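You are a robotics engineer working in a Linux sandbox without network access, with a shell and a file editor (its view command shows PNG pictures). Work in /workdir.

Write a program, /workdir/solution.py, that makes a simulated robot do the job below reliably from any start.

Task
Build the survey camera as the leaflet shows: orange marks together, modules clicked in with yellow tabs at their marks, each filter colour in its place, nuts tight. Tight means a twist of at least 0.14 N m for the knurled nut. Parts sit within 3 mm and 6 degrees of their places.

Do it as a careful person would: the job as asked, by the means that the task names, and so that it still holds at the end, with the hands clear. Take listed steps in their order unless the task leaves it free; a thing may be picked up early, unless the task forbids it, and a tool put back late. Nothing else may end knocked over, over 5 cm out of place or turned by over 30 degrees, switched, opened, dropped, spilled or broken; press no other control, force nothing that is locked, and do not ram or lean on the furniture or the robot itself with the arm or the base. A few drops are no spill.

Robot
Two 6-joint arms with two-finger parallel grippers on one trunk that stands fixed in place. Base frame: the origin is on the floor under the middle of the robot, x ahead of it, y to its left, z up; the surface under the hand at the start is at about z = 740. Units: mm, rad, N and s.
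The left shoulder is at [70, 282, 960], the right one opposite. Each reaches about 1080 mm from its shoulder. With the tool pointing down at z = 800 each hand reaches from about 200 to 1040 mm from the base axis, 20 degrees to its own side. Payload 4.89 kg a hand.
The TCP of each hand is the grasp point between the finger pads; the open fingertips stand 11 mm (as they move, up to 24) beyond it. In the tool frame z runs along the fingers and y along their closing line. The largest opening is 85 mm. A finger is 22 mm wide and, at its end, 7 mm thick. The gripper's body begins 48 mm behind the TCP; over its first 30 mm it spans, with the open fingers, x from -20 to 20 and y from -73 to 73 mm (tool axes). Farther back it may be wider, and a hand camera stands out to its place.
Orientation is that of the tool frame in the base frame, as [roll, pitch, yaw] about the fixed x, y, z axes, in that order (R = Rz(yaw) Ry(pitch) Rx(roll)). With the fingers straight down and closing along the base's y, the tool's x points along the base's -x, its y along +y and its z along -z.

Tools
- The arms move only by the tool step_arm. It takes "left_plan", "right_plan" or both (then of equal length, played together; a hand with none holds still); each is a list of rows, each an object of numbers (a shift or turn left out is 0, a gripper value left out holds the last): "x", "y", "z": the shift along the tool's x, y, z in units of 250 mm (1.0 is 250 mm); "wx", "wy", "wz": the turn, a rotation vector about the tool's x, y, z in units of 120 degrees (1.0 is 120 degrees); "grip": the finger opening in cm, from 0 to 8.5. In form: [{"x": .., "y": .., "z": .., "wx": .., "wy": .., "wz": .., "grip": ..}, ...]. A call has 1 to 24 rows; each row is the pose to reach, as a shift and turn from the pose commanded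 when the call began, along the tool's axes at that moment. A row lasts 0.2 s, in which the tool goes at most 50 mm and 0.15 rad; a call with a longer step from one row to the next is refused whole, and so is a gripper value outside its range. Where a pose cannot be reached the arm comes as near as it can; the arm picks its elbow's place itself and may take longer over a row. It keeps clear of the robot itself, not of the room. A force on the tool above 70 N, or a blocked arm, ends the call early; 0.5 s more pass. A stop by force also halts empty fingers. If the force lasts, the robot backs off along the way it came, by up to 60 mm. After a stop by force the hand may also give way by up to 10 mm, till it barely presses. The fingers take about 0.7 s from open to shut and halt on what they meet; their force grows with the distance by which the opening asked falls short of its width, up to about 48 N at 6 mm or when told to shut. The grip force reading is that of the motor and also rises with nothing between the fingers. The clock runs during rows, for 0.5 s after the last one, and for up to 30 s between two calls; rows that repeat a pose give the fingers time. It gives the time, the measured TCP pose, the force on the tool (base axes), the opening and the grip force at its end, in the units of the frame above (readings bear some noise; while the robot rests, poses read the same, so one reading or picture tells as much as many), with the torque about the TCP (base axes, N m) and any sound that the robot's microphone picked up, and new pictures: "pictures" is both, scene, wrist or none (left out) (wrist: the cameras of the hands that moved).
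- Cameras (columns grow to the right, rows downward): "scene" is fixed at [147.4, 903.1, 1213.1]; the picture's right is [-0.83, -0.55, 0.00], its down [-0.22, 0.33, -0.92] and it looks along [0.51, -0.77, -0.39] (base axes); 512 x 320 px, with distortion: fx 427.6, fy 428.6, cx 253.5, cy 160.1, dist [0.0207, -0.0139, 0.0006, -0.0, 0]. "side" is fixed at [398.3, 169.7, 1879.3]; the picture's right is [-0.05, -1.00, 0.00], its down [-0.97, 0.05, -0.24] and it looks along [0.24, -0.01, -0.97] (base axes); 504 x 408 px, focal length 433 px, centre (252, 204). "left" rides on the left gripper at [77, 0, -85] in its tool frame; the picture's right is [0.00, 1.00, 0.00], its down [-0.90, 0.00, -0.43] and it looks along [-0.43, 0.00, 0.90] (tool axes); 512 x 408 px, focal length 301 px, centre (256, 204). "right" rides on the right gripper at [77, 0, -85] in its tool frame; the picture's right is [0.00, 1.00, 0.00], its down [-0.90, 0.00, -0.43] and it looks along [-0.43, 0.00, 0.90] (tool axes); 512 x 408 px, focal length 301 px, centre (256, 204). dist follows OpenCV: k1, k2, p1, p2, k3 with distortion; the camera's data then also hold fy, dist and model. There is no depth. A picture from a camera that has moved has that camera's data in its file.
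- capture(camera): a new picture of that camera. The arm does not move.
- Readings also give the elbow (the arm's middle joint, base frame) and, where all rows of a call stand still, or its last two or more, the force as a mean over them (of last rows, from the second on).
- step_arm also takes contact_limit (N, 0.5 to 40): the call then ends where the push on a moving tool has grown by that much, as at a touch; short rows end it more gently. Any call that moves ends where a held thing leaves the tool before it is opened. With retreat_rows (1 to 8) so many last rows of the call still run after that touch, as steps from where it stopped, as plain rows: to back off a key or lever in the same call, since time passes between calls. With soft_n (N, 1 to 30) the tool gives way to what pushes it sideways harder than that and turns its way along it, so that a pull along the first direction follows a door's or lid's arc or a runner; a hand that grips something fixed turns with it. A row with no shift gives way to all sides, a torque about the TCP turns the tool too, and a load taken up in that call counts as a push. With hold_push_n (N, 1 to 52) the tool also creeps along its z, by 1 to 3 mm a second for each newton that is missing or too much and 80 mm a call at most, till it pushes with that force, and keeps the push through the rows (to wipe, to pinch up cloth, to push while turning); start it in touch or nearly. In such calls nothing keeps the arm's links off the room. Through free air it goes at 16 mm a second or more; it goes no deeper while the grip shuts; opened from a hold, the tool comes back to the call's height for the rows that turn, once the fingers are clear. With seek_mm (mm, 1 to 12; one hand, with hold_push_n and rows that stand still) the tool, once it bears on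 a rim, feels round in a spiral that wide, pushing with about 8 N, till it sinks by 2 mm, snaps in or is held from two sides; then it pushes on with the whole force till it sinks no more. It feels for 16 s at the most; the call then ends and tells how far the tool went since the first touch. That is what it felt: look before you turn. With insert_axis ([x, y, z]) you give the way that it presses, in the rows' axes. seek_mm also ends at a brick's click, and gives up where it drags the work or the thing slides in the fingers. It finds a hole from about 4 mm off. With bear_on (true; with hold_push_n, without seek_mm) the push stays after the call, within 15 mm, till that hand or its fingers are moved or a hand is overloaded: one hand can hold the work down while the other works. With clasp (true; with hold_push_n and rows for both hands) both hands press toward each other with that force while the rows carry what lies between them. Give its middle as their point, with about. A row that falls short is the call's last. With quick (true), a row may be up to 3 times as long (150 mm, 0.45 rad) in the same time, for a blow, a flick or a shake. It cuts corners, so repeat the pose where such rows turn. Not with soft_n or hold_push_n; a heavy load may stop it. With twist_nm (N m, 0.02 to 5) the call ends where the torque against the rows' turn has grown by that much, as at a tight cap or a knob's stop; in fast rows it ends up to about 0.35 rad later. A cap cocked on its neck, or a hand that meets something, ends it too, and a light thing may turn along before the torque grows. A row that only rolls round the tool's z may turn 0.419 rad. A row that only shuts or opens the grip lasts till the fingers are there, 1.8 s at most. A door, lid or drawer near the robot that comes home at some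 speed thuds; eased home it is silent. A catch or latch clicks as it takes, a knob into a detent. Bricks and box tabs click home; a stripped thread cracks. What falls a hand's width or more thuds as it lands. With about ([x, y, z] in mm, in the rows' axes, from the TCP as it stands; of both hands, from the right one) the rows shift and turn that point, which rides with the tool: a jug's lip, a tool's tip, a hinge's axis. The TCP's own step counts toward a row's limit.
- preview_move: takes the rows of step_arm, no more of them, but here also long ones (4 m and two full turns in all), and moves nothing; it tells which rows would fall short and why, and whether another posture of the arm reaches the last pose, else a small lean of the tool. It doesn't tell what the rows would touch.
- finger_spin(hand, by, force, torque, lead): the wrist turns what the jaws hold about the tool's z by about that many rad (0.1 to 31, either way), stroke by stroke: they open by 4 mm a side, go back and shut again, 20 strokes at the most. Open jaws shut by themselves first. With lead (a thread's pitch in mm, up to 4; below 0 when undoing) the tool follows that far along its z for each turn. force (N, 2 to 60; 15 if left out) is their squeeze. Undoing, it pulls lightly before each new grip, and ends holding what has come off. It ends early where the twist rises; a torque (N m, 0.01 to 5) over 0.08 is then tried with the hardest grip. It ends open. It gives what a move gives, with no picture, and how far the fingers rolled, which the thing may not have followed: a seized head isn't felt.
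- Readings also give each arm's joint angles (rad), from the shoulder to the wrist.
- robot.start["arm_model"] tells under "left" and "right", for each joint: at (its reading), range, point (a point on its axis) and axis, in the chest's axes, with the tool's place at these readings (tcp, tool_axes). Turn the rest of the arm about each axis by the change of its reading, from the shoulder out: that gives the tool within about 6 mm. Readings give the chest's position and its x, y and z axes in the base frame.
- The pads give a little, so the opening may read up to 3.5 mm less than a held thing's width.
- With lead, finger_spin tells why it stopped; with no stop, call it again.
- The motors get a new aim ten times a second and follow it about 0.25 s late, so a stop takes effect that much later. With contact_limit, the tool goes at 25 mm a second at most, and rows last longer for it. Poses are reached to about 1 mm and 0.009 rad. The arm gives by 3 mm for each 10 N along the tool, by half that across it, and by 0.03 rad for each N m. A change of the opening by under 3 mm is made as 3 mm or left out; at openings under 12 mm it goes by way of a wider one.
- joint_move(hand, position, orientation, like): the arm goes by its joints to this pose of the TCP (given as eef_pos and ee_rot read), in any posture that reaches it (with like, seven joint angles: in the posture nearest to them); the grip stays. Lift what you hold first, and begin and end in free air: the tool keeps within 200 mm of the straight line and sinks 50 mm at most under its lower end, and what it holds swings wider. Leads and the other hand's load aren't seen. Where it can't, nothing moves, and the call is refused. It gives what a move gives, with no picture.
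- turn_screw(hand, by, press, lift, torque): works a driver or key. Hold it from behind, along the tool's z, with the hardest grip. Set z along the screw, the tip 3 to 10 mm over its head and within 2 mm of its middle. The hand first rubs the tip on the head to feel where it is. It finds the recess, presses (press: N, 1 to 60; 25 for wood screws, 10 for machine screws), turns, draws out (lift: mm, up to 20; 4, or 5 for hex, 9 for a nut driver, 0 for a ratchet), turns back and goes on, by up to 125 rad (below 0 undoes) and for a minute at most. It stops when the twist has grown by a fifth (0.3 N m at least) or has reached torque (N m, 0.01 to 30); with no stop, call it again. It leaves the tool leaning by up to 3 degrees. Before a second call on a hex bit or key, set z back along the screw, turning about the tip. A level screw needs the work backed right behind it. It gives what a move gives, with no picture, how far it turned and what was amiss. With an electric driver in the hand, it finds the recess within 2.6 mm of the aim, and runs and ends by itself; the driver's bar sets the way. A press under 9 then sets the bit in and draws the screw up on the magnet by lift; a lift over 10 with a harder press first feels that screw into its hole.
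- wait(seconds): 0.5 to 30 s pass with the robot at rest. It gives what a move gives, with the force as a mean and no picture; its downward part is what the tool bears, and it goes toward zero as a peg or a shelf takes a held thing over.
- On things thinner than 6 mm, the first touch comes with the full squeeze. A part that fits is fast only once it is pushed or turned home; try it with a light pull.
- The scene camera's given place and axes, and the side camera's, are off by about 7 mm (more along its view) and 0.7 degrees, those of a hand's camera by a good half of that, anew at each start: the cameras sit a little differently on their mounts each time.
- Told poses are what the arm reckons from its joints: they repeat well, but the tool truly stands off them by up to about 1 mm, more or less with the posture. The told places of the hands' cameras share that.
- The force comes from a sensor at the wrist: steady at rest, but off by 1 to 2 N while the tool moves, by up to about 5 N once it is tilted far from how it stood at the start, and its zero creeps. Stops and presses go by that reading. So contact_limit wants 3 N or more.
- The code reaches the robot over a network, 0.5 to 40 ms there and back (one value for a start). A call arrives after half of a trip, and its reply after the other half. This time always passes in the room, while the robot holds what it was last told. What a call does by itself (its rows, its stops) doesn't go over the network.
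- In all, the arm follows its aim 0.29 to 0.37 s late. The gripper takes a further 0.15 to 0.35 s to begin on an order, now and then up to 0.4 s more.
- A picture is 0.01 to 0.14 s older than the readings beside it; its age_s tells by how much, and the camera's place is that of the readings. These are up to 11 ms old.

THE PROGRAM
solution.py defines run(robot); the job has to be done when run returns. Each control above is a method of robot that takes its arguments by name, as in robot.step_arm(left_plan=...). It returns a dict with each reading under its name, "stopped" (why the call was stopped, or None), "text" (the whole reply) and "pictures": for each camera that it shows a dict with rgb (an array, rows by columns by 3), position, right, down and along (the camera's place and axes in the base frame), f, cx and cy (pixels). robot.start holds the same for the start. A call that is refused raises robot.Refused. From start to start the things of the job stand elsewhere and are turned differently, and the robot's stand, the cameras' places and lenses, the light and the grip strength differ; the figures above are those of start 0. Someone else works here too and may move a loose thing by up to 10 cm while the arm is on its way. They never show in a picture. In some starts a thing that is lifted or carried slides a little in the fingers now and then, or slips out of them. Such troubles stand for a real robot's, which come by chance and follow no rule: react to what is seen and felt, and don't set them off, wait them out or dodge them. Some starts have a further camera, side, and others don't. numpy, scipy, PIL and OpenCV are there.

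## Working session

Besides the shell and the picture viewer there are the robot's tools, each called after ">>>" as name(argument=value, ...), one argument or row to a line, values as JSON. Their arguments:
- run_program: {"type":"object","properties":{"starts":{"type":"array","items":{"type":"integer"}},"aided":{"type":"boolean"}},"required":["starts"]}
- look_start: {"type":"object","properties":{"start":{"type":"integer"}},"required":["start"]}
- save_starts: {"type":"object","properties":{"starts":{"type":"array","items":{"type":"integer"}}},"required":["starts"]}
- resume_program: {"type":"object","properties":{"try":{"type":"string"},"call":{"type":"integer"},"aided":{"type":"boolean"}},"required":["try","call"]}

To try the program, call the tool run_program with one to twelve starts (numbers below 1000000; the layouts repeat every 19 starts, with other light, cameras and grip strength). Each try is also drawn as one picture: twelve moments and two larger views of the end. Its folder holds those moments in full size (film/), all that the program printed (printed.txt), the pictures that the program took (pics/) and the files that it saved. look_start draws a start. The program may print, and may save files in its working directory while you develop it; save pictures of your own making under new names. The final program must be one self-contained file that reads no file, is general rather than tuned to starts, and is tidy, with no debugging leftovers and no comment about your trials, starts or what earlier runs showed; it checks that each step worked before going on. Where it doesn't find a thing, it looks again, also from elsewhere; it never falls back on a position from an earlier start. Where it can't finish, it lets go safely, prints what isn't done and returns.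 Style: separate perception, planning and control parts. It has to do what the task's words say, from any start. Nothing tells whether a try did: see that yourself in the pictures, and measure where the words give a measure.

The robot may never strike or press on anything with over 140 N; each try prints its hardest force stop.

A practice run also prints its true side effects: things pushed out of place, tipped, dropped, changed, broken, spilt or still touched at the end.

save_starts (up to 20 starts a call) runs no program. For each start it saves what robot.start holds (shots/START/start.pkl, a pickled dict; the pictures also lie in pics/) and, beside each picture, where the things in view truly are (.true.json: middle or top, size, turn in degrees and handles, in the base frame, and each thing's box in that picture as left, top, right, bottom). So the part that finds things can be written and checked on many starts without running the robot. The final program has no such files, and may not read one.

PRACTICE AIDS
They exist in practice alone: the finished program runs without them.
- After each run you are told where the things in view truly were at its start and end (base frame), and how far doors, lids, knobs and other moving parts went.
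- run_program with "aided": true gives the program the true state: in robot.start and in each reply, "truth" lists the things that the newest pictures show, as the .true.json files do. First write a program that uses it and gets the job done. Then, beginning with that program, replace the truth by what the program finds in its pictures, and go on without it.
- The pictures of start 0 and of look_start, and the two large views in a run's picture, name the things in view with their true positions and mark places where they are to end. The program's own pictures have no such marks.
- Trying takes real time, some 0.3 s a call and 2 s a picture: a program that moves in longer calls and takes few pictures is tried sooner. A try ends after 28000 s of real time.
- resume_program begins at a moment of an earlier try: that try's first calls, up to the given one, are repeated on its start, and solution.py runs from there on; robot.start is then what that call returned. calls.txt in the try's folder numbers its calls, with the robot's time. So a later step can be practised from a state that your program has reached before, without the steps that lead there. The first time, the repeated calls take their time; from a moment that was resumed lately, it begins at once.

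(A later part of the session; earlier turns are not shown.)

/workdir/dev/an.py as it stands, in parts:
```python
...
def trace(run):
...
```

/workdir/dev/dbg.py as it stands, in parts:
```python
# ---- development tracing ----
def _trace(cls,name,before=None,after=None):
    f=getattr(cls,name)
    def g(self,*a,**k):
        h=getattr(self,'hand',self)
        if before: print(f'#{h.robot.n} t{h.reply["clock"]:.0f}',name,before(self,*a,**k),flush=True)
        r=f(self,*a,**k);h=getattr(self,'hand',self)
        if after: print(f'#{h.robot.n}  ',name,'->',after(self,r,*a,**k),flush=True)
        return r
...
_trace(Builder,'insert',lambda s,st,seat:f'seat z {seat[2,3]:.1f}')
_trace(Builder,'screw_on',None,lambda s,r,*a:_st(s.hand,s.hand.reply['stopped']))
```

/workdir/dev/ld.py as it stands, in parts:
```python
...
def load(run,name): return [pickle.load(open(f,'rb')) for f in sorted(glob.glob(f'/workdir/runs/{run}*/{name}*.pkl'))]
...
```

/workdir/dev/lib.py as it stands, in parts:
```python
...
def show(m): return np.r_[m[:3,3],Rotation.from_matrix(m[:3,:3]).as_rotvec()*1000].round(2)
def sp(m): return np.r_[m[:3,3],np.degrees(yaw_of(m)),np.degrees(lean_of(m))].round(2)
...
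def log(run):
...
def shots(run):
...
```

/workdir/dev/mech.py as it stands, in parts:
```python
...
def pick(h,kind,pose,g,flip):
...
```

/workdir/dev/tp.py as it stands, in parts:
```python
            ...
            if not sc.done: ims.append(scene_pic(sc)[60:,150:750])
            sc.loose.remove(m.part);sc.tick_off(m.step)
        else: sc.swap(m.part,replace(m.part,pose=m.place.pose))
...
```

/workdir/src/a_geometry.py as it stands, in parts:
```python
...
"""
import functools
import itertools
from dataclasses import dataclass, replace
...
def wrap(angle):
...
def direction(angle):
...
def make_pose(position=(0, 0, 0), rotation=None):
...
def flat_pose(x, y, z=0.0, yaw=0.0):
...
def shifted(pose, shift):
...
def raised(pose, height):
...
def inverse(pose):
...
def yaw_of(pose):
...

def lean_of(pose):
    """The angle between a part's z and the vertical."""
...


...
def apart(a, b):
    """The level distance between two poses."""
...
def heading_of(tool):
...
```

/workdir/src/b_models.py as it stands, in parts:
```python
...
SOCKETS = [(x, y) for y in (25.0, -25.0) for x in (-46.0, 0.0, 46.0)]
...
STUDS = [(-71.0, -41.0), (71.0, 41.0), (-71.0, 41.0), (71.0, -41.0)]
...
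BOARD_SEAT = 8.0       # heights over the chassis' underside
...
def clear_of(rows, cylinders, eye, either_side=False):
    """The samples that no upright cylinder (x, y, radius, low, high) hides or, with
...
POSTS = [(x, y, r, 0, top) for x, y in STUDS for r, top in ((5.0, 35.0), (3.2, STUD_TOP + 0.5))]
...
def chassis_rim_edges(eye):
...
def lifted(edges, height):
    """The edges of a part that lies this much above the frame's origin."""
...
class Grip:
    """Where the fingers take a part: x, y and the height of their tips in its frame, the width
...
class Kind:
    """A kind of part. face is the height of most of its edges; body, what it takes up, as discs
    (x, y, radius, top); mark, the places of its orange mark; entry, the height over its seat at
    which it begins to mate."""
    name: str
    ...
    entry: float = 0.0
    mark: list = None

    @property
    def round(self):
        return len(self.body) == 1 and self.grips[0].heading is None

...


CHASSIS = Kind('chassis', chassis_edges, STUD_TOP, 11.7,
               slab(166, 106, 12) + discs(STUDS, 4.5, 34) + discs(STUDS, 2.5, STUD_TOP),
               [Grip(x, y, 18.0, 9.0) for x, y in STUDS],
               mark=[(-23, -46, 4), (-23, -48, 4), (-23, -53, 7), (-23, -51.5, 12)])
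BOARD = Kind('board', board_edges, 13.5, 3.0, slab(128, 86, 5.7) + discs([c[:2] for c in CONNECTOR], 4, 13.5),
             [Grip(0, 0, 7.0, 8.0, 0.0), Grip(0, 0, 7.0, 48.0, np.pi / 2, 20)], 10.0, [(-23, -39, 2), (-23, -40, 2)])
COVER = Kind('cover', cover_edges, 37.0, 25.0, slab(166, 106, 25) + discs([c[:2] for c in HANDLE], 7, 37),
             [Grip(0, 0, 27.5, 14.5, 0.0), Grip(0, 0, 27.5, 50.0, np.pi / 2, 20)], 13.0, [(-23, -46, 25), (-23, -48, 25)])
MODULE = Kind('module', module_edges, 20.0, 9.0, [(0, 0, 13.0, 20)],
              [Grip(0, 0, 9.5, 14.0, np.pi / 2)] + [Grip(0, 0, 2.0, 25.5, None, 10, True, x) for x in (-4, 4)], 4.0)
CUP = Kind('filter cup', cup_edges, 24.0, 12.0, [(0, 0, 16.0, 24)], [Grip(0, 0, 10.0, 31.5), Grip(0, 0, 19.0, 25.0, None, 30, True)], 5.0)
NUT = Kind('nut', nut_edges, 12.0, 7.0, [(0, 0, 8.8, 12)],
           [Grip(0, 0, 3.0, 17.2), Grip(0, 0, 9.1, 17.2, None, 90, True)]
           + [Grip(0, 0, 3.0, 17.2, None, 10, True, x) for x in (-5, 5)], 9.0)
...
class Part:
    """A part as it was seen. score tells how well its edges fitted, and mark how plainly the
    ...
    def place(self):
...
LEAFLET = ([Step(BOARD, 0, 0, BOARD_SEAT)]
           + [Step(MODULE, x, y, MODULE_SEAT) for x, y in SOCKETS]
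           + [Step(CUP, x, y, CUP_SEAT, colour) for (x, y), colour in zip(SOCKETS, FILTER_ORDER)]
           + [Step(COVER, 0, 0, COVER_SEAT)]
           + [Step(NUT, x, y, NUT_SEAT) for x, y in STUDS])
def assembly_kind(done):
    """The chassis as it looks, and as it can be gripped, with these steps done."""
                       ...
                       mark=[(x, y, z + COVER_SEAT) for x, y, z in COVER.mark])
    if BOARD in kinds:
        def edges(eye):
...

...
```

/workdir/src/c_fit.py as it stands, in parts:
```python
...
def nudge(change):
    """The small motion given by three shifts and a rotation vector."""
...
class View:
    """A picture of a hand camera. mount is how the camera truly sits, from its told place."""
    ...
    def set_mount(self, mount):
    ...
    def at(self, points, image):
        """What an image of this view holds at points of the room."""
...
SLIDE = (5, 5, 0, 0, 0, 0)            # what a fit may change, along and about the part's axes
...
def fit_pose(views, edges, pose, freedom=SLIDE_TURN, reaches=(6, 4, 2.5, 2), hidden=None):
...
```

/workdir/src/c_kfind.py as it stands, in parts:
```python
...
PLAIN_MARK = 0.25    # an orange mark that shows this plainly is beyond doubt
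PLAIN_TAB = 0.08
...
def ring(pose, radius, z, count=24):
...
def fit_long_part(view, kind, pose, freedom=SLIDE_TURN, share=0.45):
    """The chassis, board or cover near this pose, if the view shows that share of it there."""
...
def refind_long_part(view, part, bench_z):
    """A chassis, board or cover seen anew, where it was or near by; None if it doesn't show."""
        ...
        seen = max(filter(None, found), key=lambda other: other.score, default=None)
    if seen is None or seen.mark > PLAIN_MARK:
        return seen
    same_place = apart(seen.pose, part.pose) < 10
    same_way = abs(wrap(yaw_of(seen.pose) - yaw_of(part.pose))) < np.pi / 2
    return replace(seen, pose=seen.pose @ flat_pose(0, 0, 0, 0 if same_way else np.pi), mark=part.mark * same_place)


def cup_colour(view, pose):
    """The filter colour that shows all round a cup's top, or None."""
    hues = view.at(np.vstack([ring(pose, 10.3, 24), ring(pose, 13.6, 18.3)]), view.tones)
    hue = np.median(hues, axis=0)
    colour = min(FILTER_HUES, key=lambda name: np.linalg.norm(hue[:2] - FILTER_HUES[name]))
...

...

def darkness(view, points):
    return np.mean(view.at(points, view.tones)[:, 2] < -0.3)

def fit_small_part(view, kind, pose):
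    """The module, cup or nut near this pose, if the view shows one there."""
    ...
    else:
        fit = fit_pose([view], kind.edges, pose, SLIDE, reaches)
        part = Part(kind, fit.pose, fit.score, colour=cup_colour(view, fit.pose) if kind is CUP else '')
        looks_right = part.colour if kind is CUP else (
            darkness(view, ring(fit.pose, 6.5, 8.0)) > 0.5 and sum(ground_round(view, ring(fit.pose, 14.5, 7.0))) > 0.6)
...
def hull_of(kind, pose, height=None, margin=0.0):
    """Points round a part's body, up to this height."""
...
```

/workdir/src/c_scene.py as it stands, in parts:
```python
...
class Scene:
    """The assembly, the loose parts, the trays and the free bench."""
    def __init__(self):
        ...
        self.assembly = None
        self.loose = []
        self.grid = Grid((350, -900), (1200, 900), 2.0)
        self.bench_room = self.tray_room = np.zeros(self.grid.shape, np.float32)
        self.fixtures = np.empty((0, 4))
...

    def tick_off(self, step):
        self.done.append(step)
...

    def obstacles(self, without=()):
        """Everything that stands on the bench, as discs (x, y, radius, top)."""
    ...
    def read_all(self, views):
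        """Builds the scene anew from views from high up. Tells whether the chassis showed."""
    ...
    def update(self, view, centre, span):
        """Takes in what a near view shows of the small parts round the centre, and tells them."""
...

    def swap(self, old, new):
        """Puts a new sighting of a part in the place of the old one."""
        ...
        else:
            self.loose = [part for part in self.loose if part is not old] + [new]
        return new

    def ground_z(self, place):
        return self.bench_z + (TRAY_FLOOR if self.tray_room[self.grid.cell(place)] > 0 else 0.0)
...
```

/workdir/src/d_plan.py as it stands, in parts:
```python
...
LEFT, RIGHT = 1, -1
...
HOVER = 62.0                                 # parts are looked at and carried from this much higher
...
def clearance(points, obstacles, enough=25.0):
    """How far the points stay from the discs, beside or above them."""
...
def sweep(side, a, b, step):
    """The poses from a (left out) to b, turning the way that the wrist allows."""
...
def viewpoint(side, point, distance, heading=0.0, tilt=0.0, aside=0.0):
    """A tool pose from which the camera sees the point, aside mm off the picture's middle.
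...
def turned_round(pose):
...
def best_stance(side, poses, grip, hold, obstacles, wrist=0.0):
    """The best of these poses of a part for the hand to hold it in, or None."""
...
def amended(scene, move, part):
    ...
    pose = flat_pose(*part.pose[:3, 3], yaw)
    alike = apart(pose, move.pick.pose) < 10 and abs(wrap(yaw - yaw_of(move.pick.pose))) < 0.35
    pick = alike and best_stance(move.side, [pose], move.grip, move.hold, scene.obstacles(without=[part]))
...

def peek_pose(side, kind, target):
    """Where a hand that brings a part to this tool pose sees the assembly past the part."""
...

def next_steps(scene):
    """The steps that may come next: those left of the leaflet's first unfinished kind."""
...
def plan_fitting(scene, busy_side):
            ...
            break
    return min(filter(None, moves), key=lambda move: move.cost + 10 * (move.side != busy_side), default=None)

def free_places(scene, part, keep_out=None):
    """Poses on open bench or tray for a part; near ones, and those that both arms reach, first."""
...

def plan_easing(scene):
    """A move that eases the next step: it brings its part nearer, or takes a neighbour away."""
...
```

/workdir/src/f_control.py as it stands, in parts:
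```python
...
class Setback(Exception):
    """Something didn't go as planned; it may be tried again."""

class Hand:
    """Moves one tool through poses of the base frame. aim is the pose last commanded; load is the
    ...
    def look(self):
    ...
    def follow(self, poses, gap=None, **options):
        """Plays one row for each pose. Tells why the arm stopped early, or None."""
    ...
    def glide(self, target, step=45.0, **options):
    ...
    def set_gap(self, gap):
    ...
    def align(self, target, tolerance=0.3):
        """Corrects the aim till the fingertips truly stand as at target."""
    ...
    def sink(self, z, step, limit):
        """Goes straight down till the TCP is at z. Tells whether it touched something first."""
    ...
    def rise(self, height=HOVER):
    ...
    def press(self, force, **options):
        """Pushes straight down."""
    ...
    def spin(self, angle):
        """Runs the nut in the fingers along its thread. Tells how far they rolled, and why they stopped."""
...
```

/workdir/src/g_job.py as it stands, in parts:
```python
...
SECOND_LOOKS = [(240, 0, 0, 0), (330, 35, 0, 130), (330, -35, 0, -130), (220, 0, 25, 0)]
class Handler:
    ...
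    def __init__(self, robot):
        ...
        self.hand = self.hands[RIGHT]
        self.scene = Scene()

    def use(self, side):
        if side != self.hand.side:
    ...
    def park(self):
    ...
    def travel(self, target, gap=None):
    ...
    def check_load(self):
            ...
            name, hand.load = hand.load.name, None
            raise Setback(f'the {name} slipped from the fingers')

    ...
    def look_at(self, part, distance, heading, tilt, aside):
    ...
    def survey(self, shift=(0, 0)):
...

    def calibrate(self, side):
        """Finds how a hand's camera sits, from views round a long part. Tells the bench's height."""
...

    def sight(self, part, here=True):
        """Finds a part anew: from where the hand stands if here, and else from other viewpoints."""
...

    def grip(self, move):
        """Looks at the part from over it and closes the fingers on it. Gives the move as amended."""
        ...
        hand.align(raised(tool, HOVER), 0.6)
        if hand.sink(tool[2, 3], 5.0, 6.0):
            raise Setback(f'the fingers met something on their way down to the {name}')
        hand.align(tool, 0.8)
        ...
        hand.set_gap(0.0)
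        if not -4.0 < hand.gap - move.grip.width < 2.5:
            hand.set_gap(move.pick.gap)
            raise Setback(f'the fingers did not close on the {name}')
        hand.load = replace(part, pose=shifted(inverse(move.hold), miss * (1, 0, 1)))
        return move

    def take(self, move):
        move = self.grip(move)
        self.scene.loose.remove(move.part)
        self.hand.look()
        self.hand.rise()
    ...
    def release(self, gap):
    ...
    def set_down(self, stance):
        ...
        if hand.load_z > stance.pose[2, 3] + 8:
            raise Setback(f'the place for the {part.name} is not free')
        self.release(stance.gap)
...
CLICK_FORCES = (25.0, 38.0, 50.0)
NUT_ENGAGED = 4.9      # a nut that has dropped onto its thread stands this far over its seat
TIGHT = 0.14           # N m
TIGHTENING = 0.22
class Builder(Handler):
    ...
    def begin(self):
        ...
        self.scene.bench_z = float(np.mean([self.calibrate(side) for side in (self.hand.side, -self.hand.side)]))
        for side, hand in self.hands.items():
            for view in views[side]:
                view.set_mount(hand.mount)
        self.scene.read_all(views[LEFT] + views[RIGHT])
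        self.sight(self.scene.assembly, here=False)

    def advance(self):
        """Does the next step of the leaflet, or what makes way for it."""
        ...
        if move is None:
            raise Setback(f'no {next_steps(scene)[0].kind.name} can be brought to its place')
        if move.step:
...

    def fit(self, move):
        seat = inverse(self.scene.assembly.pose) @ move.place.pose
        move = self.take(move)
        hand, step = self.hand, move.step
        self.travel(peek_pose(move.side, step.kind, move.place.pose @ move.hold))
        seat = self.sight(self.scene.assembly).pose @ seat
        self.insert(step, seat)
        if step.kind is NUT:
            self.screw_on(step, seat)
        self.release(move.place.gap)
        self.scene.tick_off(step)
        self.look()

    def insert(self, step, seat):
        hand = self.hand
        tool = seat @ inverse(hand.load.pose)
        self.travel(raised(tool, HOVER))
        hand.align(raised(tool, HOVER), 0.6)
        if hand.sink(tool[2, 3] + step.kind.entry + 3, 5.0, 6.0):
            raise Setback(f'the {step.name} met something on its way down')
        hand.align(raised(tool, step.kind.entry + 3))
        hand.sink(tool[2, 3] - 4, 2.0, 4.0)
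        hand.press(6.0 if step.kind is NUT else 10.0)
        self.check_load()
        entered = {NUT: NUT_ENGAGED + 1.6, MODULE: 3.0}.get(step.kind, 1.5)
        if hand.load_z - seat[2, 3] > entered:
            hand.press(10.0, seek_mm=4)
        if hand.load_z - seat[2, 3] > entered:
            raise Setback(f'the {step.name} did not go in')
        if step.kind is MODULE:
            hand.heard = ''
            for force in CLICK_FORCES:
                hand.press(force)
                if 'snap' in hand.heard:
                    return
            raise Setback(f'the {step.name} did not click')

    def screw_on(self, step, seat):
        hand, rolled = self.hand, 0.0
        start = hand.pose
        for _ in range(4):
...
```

View /workdir/v/a.png

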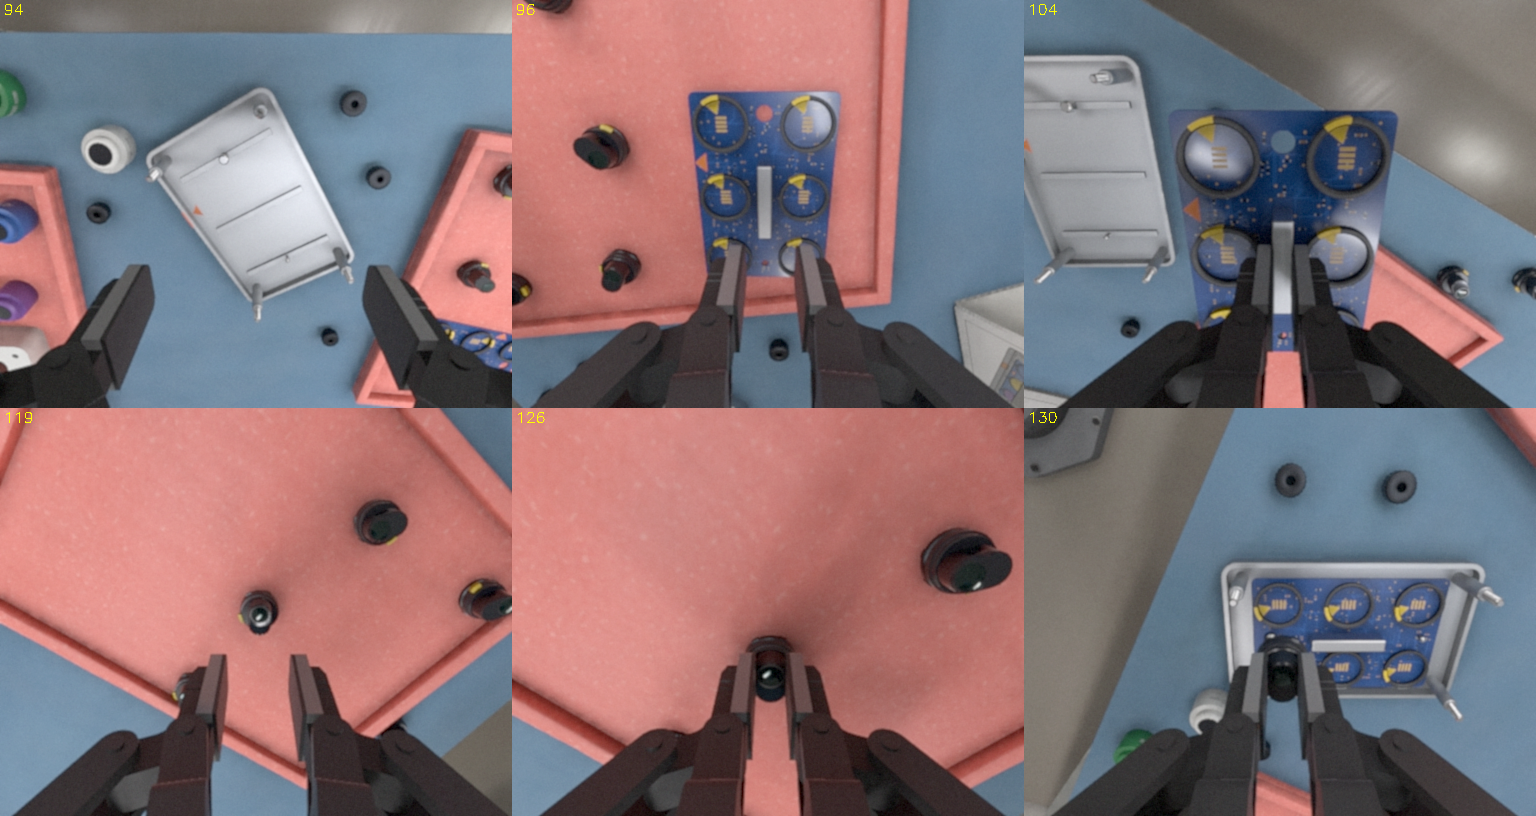

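```bash
cd /workdir; python3 - <<'E'
p='src/b_models.py';s=open(p).read()
s=s.replace('''    which it begins to mate."""''','''    which it begins to mate; guide, the edges by which the next part is aimed at it."""''')
s=s.replace("    mark: list = None\n\n","    mark: list = None\n    guide: object = None\n\n")
s=s.replace('''CHASSIS = Kind(''','''END_WALLS = [Grip(x, y, 6.5, 3.0, np.pi / 2) for x in (-81.5, 81.5) for y in (-12, 12)]
SIDE_WALLS = [Grip(x, y, 6.5, 3.0, 0.0) for x in (-26, 26) for y in (-51.5, 51.5)]
CHASSIS = Kind(''').replace("               [Grip(x, y, 18.0, 9.0) for x, y in STUDS],\n               mark=","               END_WALLS + SIDE_WALLS, mark=")
a=s.index("    if BOARD in kinds:")
s=s[:a]+'''    if BOARD not in kinds:
        return CHASSIS

    def frame(eye):
        return clear_of(chassis_rim_edges(eye), fitted, eye)

    def board(eye):
        return clear_of(lifted(board_edges, BOARD_SEAT)(eye), POSTS + fitted, eye)

    filled = sum(step.kind is CUP for step in done) == len(SOCKETS)
    return replace(CHASSIS, body=body, grips=END_WALLS, edges=lambda eye: np.vstack([frame(eye), board(eye)]),
                   guide=frame if filled else board, mark=CHASSIS.mark + [(x, y, z + BOARD_SEAT) for x, y, z in BOARD.mark])
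'''
open(p,'w').write(s)

p='src/c_kfind.py';s=open(p).read()
s=s.replace('''    if seen is None or seen.mark > PLAIN_MARK:
        return seen
    same_place = apart(seen.pose, part.pose) < 10
    same_way = abs(wrap(yaw_of(seen.pose) - yaw_of(part.pose))) < np.pi / 2
    return replace(seen, pose=seen.pose @ flat_pose(0, 0, 0, 0 if same_way else np.pi), mark=part.mark * same_place)
''','''    if seen is None:
        return None
    if seen.mark < PLAIN_MARK:
        same_way = abs(yaw_between(seen.pose, part.pose)) < np.pi / 2
        seen = replace(seen, pose=seen.pose @ flat_pose(0, 0, 0, 0 if same_way else np.pi),
                       mark=part.mark * (apart(seen.pose, part.pose) < 10))
    if part.kind.guide:
        seen.pose = fit_pose([view], part.kind.guide, seen.pose, reaches=(3, 2, 2)).pose
    return seen
''')
s+='''

def shows_fitted(view, step, chassis):
    """Whether the view shows a step's part in its seat, the right way round."""
    seat = step.seat(chassis)
    if step.kind is NUT:
        return darkness(view, ring(seat, 6.5, 8.0), -0.1) > 0.6
    part = fit_long_part(view, step.kind, seat) if step.kind.mark else fit_small_part(view, step.kind, seat)
    if part is None or apart(part.pose, seat) > 3.0 or part.colour != step.colour:
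        return False
    if step.kind is COVER and sum(filter_colour(view, ring(cup.seat(chassis), 10.3, CUP.height)) == cup.colour
                                  for cup in LEAFLET if cup.kind is CUP) < 3:
        return False
    plain = part.mark > (PLAIN_MARK if step.kind.mark else PLAIN_TAB)
    return step.kind is CUP or not plain or abs(yaw_between(part.pose, seat)) < 0.3
'''
s=s.replace('''def cup_colour(view, pose):
    """The filter colour that shows all round a cup's top, or None."""
    hues = view.at(np.vstack([ring(pose, 10.3, 24), ring(pose, 13.6, 18.3)]), view.tones)
''','''def filter_colour(view, points):
    """The filter colour that shows at all these points, or None."""
    hues = view.at(points, view.tones)
''').replace("colour=cup_colour(view, fit.pose) if kind is CUP else '')","colour=filter_colour(view, top) if kind is CUP else '')").replace('''        fit = fit_pose([view], kind.edges, pose, SLIDE, reaches)
''','''        fit = fit_pose([view], kind.edges, pose, SLIDE, reaches)
        top = np.vstack([ring(fit.pose, 10.3, 24), ring(fit.pose, 13.6, 18.3)])
''').replace('''def darkness(view, points):
    return np.mean(view.at(points, view.tones)[:, 2] < -0.3)''','''def darkness(view, points, level=-0.3):
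    return np.mean(view.at(points, view.tones)[:, 2] < level)''')
open(p,'w').write(s)

p='src/a_geometry.py';s=open(p).read()
s=s.replace('''def lean_of(pose):''','''def yaw_between(a, b):
    return wrap(yaw_of(b) - yaw_of(a))


def lean_of(pose):''')
open(p,'w').write(s)

p='src/c_scene.py';s=open(p).read()
s=s.replace("        self.loose = []\n        self.grid","        self.loose = []\n        self.misses = []    # the places where taking a part has failed\n        self.grid")
s=s.replace('''    def ground_z(self''','''    def forget(self, part):
        self.loose = [other for other in self.loose if other is not part]

    def ground_z(self''').replace("            self.loose = [part for part in self.loose if part is not old] + [new]\n","            self.forget(old)\n            self.loose.append(new)\n")
s=s.replace('''    def swap(self''','''    def refind(self, view, part, span):
        """A part as a near view shows it, where it was or near by; None if it doesn't show."""
        if part.kind.mark:
            seen = refind_long_part(view, part, self.bench_z)
        else:
            others = [other for other in self.loose if other is not part]
            seen = [new for new in self.update(view, part.place, span)
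                    if new.name == part.name and all(apart(new.pose, other.pose) > 10 for other in others)]
            seen = min(seen, key=lambda new: apart(new.pose, part.pose), default=None)
        return seen and self.swap(part, seen)

    def swap(self''').replace("            self.forget(old)\n            self.loose.append(new)\n","            self.loose = [part for part in self.loose if part not in (old, new)] + [new]\n")
open(p,'w').write(s)

p='src/d_plan.py';s=open(p).read()
a=s.index("def peek_pose(");b=s.index("def next_steps(")
s=s[:a]+s[b:]
s=s.replace("abs(wrap(yaw - yaw_of(move.pick.pose))) < 0.35","abs(yaw_between(pose, move.pick.pose)) < 0.35")
s=s.replace('''    return min(filter(None, moves), key=lambda move: move.cost + 10 * (move.side != busy_side), default=None)''','''
    def cost(move):
        misses = sum(np.linalg.norm(place - move.part.place) < 12 for place in scene.misses)
        return move.cost + 10 * (move.side != busy_side) + 60 * misses

    return min(filter(None, moves), key=cost, default=None)''')
s=s.replace('''def plan_easing(scene):''','''def resting_places(scene, move):
    """Where the part of a move that failed can be put down: where it came from, or elsewhere."""
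    obstacles = scene.obstacles()
    if clearance(hull_of(move.part.kind, move.pick.pose, 0.0), obstacles) > 0:
        yield move.pick
    for pose in free_places(scene, move.part)[:300:15]:
        stance = best_stance(move.side, turned_round(pose), move.grip, move.hold, obstacles)
        if stance:
            yield stance


def plan_easing(scene):''')
open(p,'w').write(s)

p='src/g_job.py';s=open(p).read()
a=s.index("    def sight(self");b=s.index("    def grip(self")
s=s[:a]+'''    def views_of(self, part, here=True):
        """Pictures of a part: from where the hand stands if here, then from other viewpoints."""
        if here:
            yield self.look()
        for stand in SECOND_LOOKS:
            yield self.look_at(part, *stand)

    def sight(self, part, here=True):
        """Finds a part anew, and looks till its way round is beyond doubt."""
        for count, view in enumerate(self.views_of(part, here)):
            seen = self.scene.refind(view, part, 135 if count else 70)
            if seen and (seen.kind.mark is None or seen.mark > PLAIN_MARK):
                return seen
            part = seen or part
        self.scene.forget(part)
        raise Lost(f'the {part.name} is not where it was')

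'''+s[b:]
s=s.replace("raise Setback(f'the {name} slipped from the fingers')","raise Lost(f'the {name} slipped from the fingers')")
s=s.replace('''        if hand.sink(tool[2, 3], 5.0, 6.0):
            raise''','''        self.scene.misses.append(part.place)
        if hand.sink(tool[2, 3], 5.0, 6.0):
            raise''').replace('''        if not -4.0 < hand.gap - move.grip.width < 2.5:''','''        if not max(move.grip.width - 4.0, 1.0) < hand.gap < move.grip.width + 2.5:''').replace('''        hand.load = replace(part, pose=shifted(inverse(move.hold), miss * (1, 0, 1)))
''','''        self.scene.misses.pop()
        hand.load = replace(part, pose=shifted(inverse(move.hold), miss * (1, 0, 1)))
        self.move = move
''').replace("        self.scene = Scene()\n","        self.scene = Scene()\n        self.move = None    # the move that last took hold of a part\n")
s=s.replace("        self.scene.loose.remove(move.part)\n","        self.scene.forget(move.part)\n")
s=s.replace('''    def calibrate(self''','''    def read_scene(self, views):
        for side, hand in self.hands.items():
            for view in views[side]:
                view.set_mount(hand.mount)
        if not self.scene.read_all(views[LEFT] + views[RIGHT]):
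            raise Lost('the chassis was not found')
        self.sight(self.scene.assembly, here=False)

    def calibrate(self''')
a=s.index("        for side, hand in self.hands.items():\n            for view in views[side]:\n                view.set_mount(hand.mount)\n        self.scene.read_all(");b=s.index("    def advance(")
s=s[:a]+"        self.read_scene(views)\n\n"+s[b:]
s=s.replace("            raise Setback(f'no {next_steps(scene)[0].kind.name} can be brought","            raise Lost(f'no {next_steps(scene)[0].kind.name} can be brought")
a=s.index("    def fit(self")
s=s[:a]+'''    def fit(self, move):
        """Takes a part to its seat. The assembly is sighted from over the seat: past a small part
        in the fingers, or before a long one is fetched."""
        scene, step = self.scene, move.step
        seat = inverse(scene.assembly.pose) @ move.place.pose
        over_seat = raised(move.place.pose @ move.hold, HOVER)
        self.use(move.side)
        if step.kind.mark:
            self.travel(viewpoint(move.side, move.place.pose[:3, 3], 215, heading_of(over_seat)), 85.0)
            self.sight(scene.assembly)
        move = self.take(move)
        if not step.kind.mark:
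            self.travel(over_seat)
            self.sight(scene.assembly)
        seat = scene.assembly.pose @ seat
        if not best_stance(move.side, [seat], move.grip, move.hold, scene.obstacles()):
            raise Setback('the chassis lies otherwise than planned')
        self.insert(step, seat)
        if step.kind is NUT:
            self.run_down(step, seat)
            self.tighten(step)
        self.release(move.place.gap)
        self.confirm(step)

    def insert(self, step, seat):
        hand = self.hand
        tool = seat @ inverse(hand.load.pose)
        self.travel(raised(tool, HOVER))
        hand.align(raised(tool, HOVER), 0.6)
        if hand.sink(tool[2, 3] + step.kind.entry + 3, 5.0, 6.0):
            raise Setback(f'the {step.name} met something on its way down')
        hand.align(raised(tool, step.kind.entry + 3))
        low, high = ENTERED.get(step.kind, (-2.5, 2.0))
        if not hand.sink(tool[2, 3] + low - 3, 2.0, 4.0):
            raise Setback(f'the {step.name} found nothing to stand on')
        for seek in ({}, {'seek_mm': 4}):
            hand.press(6.0 if step.kind is NUT and not seek else 10.0, **seek)
            self.check_load()
            if low < hand.load_z - seat[2, 3] < high and (step.kind is not MODULE or self.click()):
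                return
            if hand.load_z - seat[2, 3] < low:
                break
            hand.press(4.0)
        raise Setback(f'the {step.name} did not go in')

    def click(self):
        self.hand.heard = ''
        for force in CLICK_FORCES:
            self.hand.press(force)
            if 'snap' in self.hand.heard:
                return True
        return False

    def run_down(self, step, seat):
        hand, rolled, stopped = self.hand, 0.0, None
        start = hand.pose
        while not stopped and rolled < 60:
            angle, stopped = hand.spin(20.0)
            rolled += max(angle, 1.0)
            hand.follow(sweep(hand.side, hand.aim, make_pose(hand.aim[:3, 3], start[:3, :3]), 10.0))

    def tighten(self, step):
        hand = self.hand
        for push in (18.0, 26.0, 34.0):
            hand.set_gap(0.0)
            hand.press(push)
            start, slack = hand.pose, hand.twist
            hand.follow([hand.aim @ flat_pose(0, 0, 0, 0.03 * k) for k in range(1, 25)], twist_nm=TIGHTENING)
            if hand.twist - slack > TIGHT + 0.04:
                return
            hand.set_gap(26.0)
            hand.glide(make_pose(hand.aim[:3, 3], start[:3, :3]))
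        raise Setback(f'the {step.name} did not come tight')

    def confirm(self, step):
        """Ticks a step off once a picture shows it done."""
        assembly = replace(self.scene.assembly, kind=assembly_kind(self.scene.done + [step]))
        for view in self.views_of(assembly):
            seen = refind_long_part(view, assembly, self.scene.bench_z)
            if seen and shows_fitted(view, step, seen.pose):
                self.scene.done.append(step)
                self.scene.assembly = seen
                return
        raise Lost(f'the {step.name} does not show in its place')

    def put_back(self):
        """Gets the hand up and empty."""
        hand = self.hand
        if hand.pose[2, 3] < self.scene.bench_z + 100:
            hand.rise()
        self.check_load()
        if hand.load:
            for stance in itertools.islice(resting_places(self.scene, self.move), 4):
                with contextlib.suppress(Blocked):
                    return self.set_down(stance)
            raise Setback(f'the {hand.load.name} could not be put down')

    def recover(self, setback, count):
        touched = self.hand.load is not None
        self.put_back()
        if isinstance(setback, Lost):
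            self.read_scene(self.survey(45 * direction(2.4 * count)))
        elif touched:
            self.sight(self.scene.assembly, here=False)

    def build(self):
        """Works till the leaflet is through, or till a step has failed too often."""
        self.begin()
        setback, turns = None, 0
        while len(self.scene.done) < len(LEAFLET) and turns < PATIENCE:
            done = len(self.scene.done)
            try:
                self.recover(setback, turns) if setback else self.advance()
                setback = None
            except Setback as new:
                print(new)
                setback = new
            turns = 0 if len(self.scene.done) > done else turns + 1
        self.park()
'''
s=s.replace("raise Setback(f'the place for the {part.name} is not free')","raise Blocked(f'the place for the {part.name} is not free')")
s=s.replace('''NUT_ENGAGED = 4.9      # a nut that has dropped onto its thread stands this far over its seat
''','''PATIENCE = 20          # moves and recoveries for one step
# How far over its seat a part stands once it is in its socket or on its thread, before it goes home.
ENTERED = {MODULE: (-2.0, 3.9), NUT: (2.5, 7.0)}
''')
open(p,'w').write(s)

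p='src/c_scene.py';s=open(p).read()
a=s.index("    def tick_off(");b=s.index("    def obstacles(");s=s[:a]+s[b:]
open(p,'w').write(s)
p='src/f_control.py';s=open(p).read()
s=s.replace('''class Hand:''','''class Lost(Setback):
    """A part has to be searched for."""


class Blocked(Setback):
    """A place is taken."""


class Hand:''')
open(p,'w').write(s)
p='src/a_geometry.py';s=open(p).read()
s=s.replace("import functools\n","import contextlib\nimport functools\n")
open(p,'w').write(s)
p='dev/tp.py';s=open(p).read()
s=s.replace("sc.tick_off(m.step)","sc.done.append(m.step);sc.assembly=replace(sc.assembly,kind=assembly_kind(sc.done))")
open(p,'w').write(s)
p='dev/dbg.py';s=open(p).read()
s=s.replace("def _trace(","_tf=open('trace.txt','w');_print=print\ndef _log(*a,**k): _print(*a,file=_tf,flush=True)\ndef print(*a): _log('!!',*a);_print(*a)\ndef _trace(").replace("before: print(","before: _log(").replace("after: print(","after: _log(")
s=s.replace("_trace(Builder,'screw_on',None,","_trace(Builder,'confirm',lambda s,st:'',lambda s,r,st:f'{sp(s.scene.assembly.pose)} s{s.scene.assembly.score:.2f}')\n_trace(Builder,'tighten',None,")
open(p,'w').write(s)
E
dev/mk.sh dev/dbg.py dev/r1.py; cd dev;  python3 tp.py 21 23 24 | cut -c1-170 | grep -v module; cat > t9.py <<'E'
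from an import *
# offline check of confirm() on the pictures taken after each release in an earlier run
r='12_21';L=log(r);S=shots(r);tr=trace(r);M={}
for l,h in zip([l for l in tr if 'calibrate' in l],('right','left')):
    x=np.array(re.search(r'\[(.*)\]',l)[1].split(),float);M[h]=nudge(np.r_[x[:3],x[3:]/1000])
done=[];cur=None;A=None
for l in tr:
    m=re.match(r'#(\d+) +sight -> chassis \[(.*?)\]',l)
    if m: x=np.array(m[2].split(),float);A=flat_pose(*x[:3],np.radians(x[3]))
    if 'insert' in l: ins=cur
    m=re.match(r'#(\d+) t\d+ (fit|relocate).*-> (.*) cost',l)
    if m:
        if 'ins' in dir() and ins and ins not in done:
            h,p,g=S[int(m[1])];v=View(p,g,M[h]);a=Part(assembly_kind(done+[ins]),A);s=refind_long_part(v,a,740.8);q=fit_small_part(v,ins.kind,ins.seat(s.pose)) if s and not ins.kind.mark else None
            print(m[1],ins.name,s and (sp(s.pose),round(s.score,2),shows_fitted(v,ins,s.pose)),q and (round(q.score,2),sp(inverse(ins.seat(s.pose))@q.pose)));done.append(ins)
        cur=next((st for st in LEAFLET if st.name==m[3]),None)
E
python3 t9.py
```

```text
== start 21 [917.11 -20.11 740.5   87.88   0.  ] 4002.8025906903786
  4.0s -1 nut [823. -88.] -> [ 728.  -102.   740.5   15.     0. ] cost 0=0+0 tilt 0 gaps 30.2 30.2
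  3.8s 1 purple filter cup [823. -15.] -> [686.  -60.  740.5 -30.    0. ] cost 1=1+0 tilt 0 gaps 44.5 44.5
  2.7s -1 chassis [917. -20.] -> [817.11 -10.11 740.5   87.88   0.  ] cost 7=6+1 tilt 0 gaps 16.0 16.0
  0.0s -1 cover [ 906. -274.] -> cover at (0, 0) cost 45=8+37 tilt 0 gaps 27.5 27.5
== start 23 [932.8    3.71 740.5   28.64   0.  ] 5924.13941818828
  4.3s 1 nut [795. -11.] -> [742.   94.  740.5 -15.    0. ] cost 1=1+0 tilt 0 gaps 30.2 30.2
  3.8s 1 white filter cup [704. -54.] -> [672.  -60.  740.5 -30.    0. ] cost 0=0+0 tilt 0 gaps 44.5 44.5
  2.0s -1 chassis [933.   4.] -> [782.8  -16.29 740.5   16.64   0.  ] cost 43=2+0 tilt 12 gaps 16.0 16.0
  0.2s -1 nut [726.  40.] -> nut at (71, -41) cost 58=33+25 tilt 0 gaps 30.2 30.2
== start 24 [ 896.23  -81.    740.5  -167.64    0.  ] 2237.6432051426164
  3.2s -1 nut [760. -63.] -> [756.   66.  748.5  30.    0. ] cost 1=0+0 tilt 0 gaps 30.2 30.2
  2.5s -1 nut [721. -71.] -> [ 658.  -158.   740.5   15.     0. ] cost 0=0+0 tilt 0 gaps 30.2 30.2
  0.8s -1 chassis [896. -81.] -> [ 746.23  -61.    740.5  -179.64    0.  ] cost 1=0+1 tilt 0 gaps 16.0 16.0
139 board at (0, 0) (array([809.74,  -9.88, 740.84,  82.03,   0.  ]), 0.81, True) None
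160 module at (-46, 25) (array([809.67,  -9.52, 740.84,  82.05,   0.  ]), 0.81, False) None
187 module at (0, 25) (array([810.57, -10.49, 740.84,  81.79,   0.  ]), 0.78, False) None
220 module at (46, 25) (array([811.83, -11.48, 740.84,  81.46,   0.  ]), 0.77, True) (0.63, array([-1.1 ,  0.1 ,  0.  ,  4.57,  0.  ]))
249 module at (-46, -25) (array([811.66, -10.54, 740.84,  81.83,   0.  ]), 0.91, False) None
287 module at (0, -25) (array([811.91, -10.67, 740.84,  81.78,   0.  ]), 0.86, True) (0.64, array([-1.28,  0.11,  0.  ,  6.98,  0.  ]))
323 module at (46, -25) (array([812.49, -10.57, 740.84,  81.26,   0.  ]), 0.88, False) None
341 purple filter cup at (46, -25) (array([812.35, -10.61, 740.84,  81.22,   0.  ]), 0.79, True) (0.83, array([-0.31, -0.62,  0.  , -0.  ,  0.  ]))
365 green filter cup at (-46, 25) (array([811.79, -10.38, 740.84,  81.29,   0.  ]), 0.91, True) (0.9, array([0.1 , 0.35, 0.  , 0.  , 0.  ]))
383 blue filter cup at (-46, -25) (array([811.85, -10.72, 740.84,  81.31,   0.  ]), 0.8, True) (0.9, array([0.18, 0.44, 0.  , 0.  , 0.  ]))
402 white filter cup at (46, 25) (array([811.87, -10.7 , 740.84,  81.13,   0.  ]), 0.85, True) (0.96, array([ 1.23,  0.05,  0.  , -0.  ,  0.  ]))
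423 red filter cup at (0, 25) (array([811.58, -10.37, 740.84,  81.43,   0.  ]), 0.85, True) (0.8, array([ 0.77, -0.31,  0.  ,  0.  ,  0.  ]))
441 yellow filter cup at (0, -25) (array([811.12, -10.13, 740.84,  81.26,   0.  ]), 0.84, True) (0.89, array([ 0.76, -0.79,  0.  ,  0.  ,  0.  ]))
```

```bash
cd /workdir; ls; ls src dev runs 2>/dev/null; wc -l src/*.py dev/*.py
```

```text
__pycache__
dev
pics
runs
shots
solution.py
src
start0
v
dev:
an.py
base.py
board.npy
c1.py
cal.py
calL.npy
calR.npy
chas.npy
cover.npy
dbg.py
g1.py
g2.py
g3.py
g4.py
geo.py
ld.py
lib.py
m0.pkl
m1.py
m2.py
m3.py
mech.py
mk.sh
mkscenes.py
mont.py
mounts.pkl
r1.py
rec.py
scenes.pkl
sh.py
t1.py
t2.py
t3.py
t4.py
t5.py
t6.py
t7.py
t8.py
t9.py
tp.py

runs:
002_start0
003_start8
004_start0
005_start0
006_start0
007_start0
008_start0
009_start0
010_start0
011_start20
011_start21
011_start22
011_start23
011_start24
011_start25
012_start20
012_start21
012_start23
012_start24

src:
a_geometry.py
b_models.py
c_fit.py
c_kfind.py
c_scene.py
d_plan.py
f_control.py
g_job.py
   106 src/a_geometry.py
   309 src/b_models.py
   207 src/c_fit.py
   268 src/c_kfind.py
   174 src/c_scene.py
   321 src/d_plan.py
   115 src/f_control.py
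   332 src/g_job.py
    20 dev/an.py
    40 dev/base.py
    24 dev/c1.py
    21 dev/cal.py
    25 dev/dbg.py
    22 dev/g1.py
    11 dev/g2.py
    37 dev/g3.py
    32 dev/g4.py
    97 dev/geo.py
    10 dev/ld.py
    37 dev/lib.py
    26 dev/m1.py
    37 dev/m2.py
    14 dev/m3.py
    23 dev/mech.py
     6 dev/mkscenes.py
    15 dev/mont.py
     5 dev/r1.py
    22 dev/rec.py
     5 dev/sh.py
    13 dev/t1.py
    25 dev/t2.py
    13 dev/t3.py
    11 dev/t4.py
    23 dev/t5.py
    13 dev/t6.py
    13 dev/t7.py
    10 dev/t8.py
    16 dev/t9.py
    24 dev/tp.py
  2522 total
```

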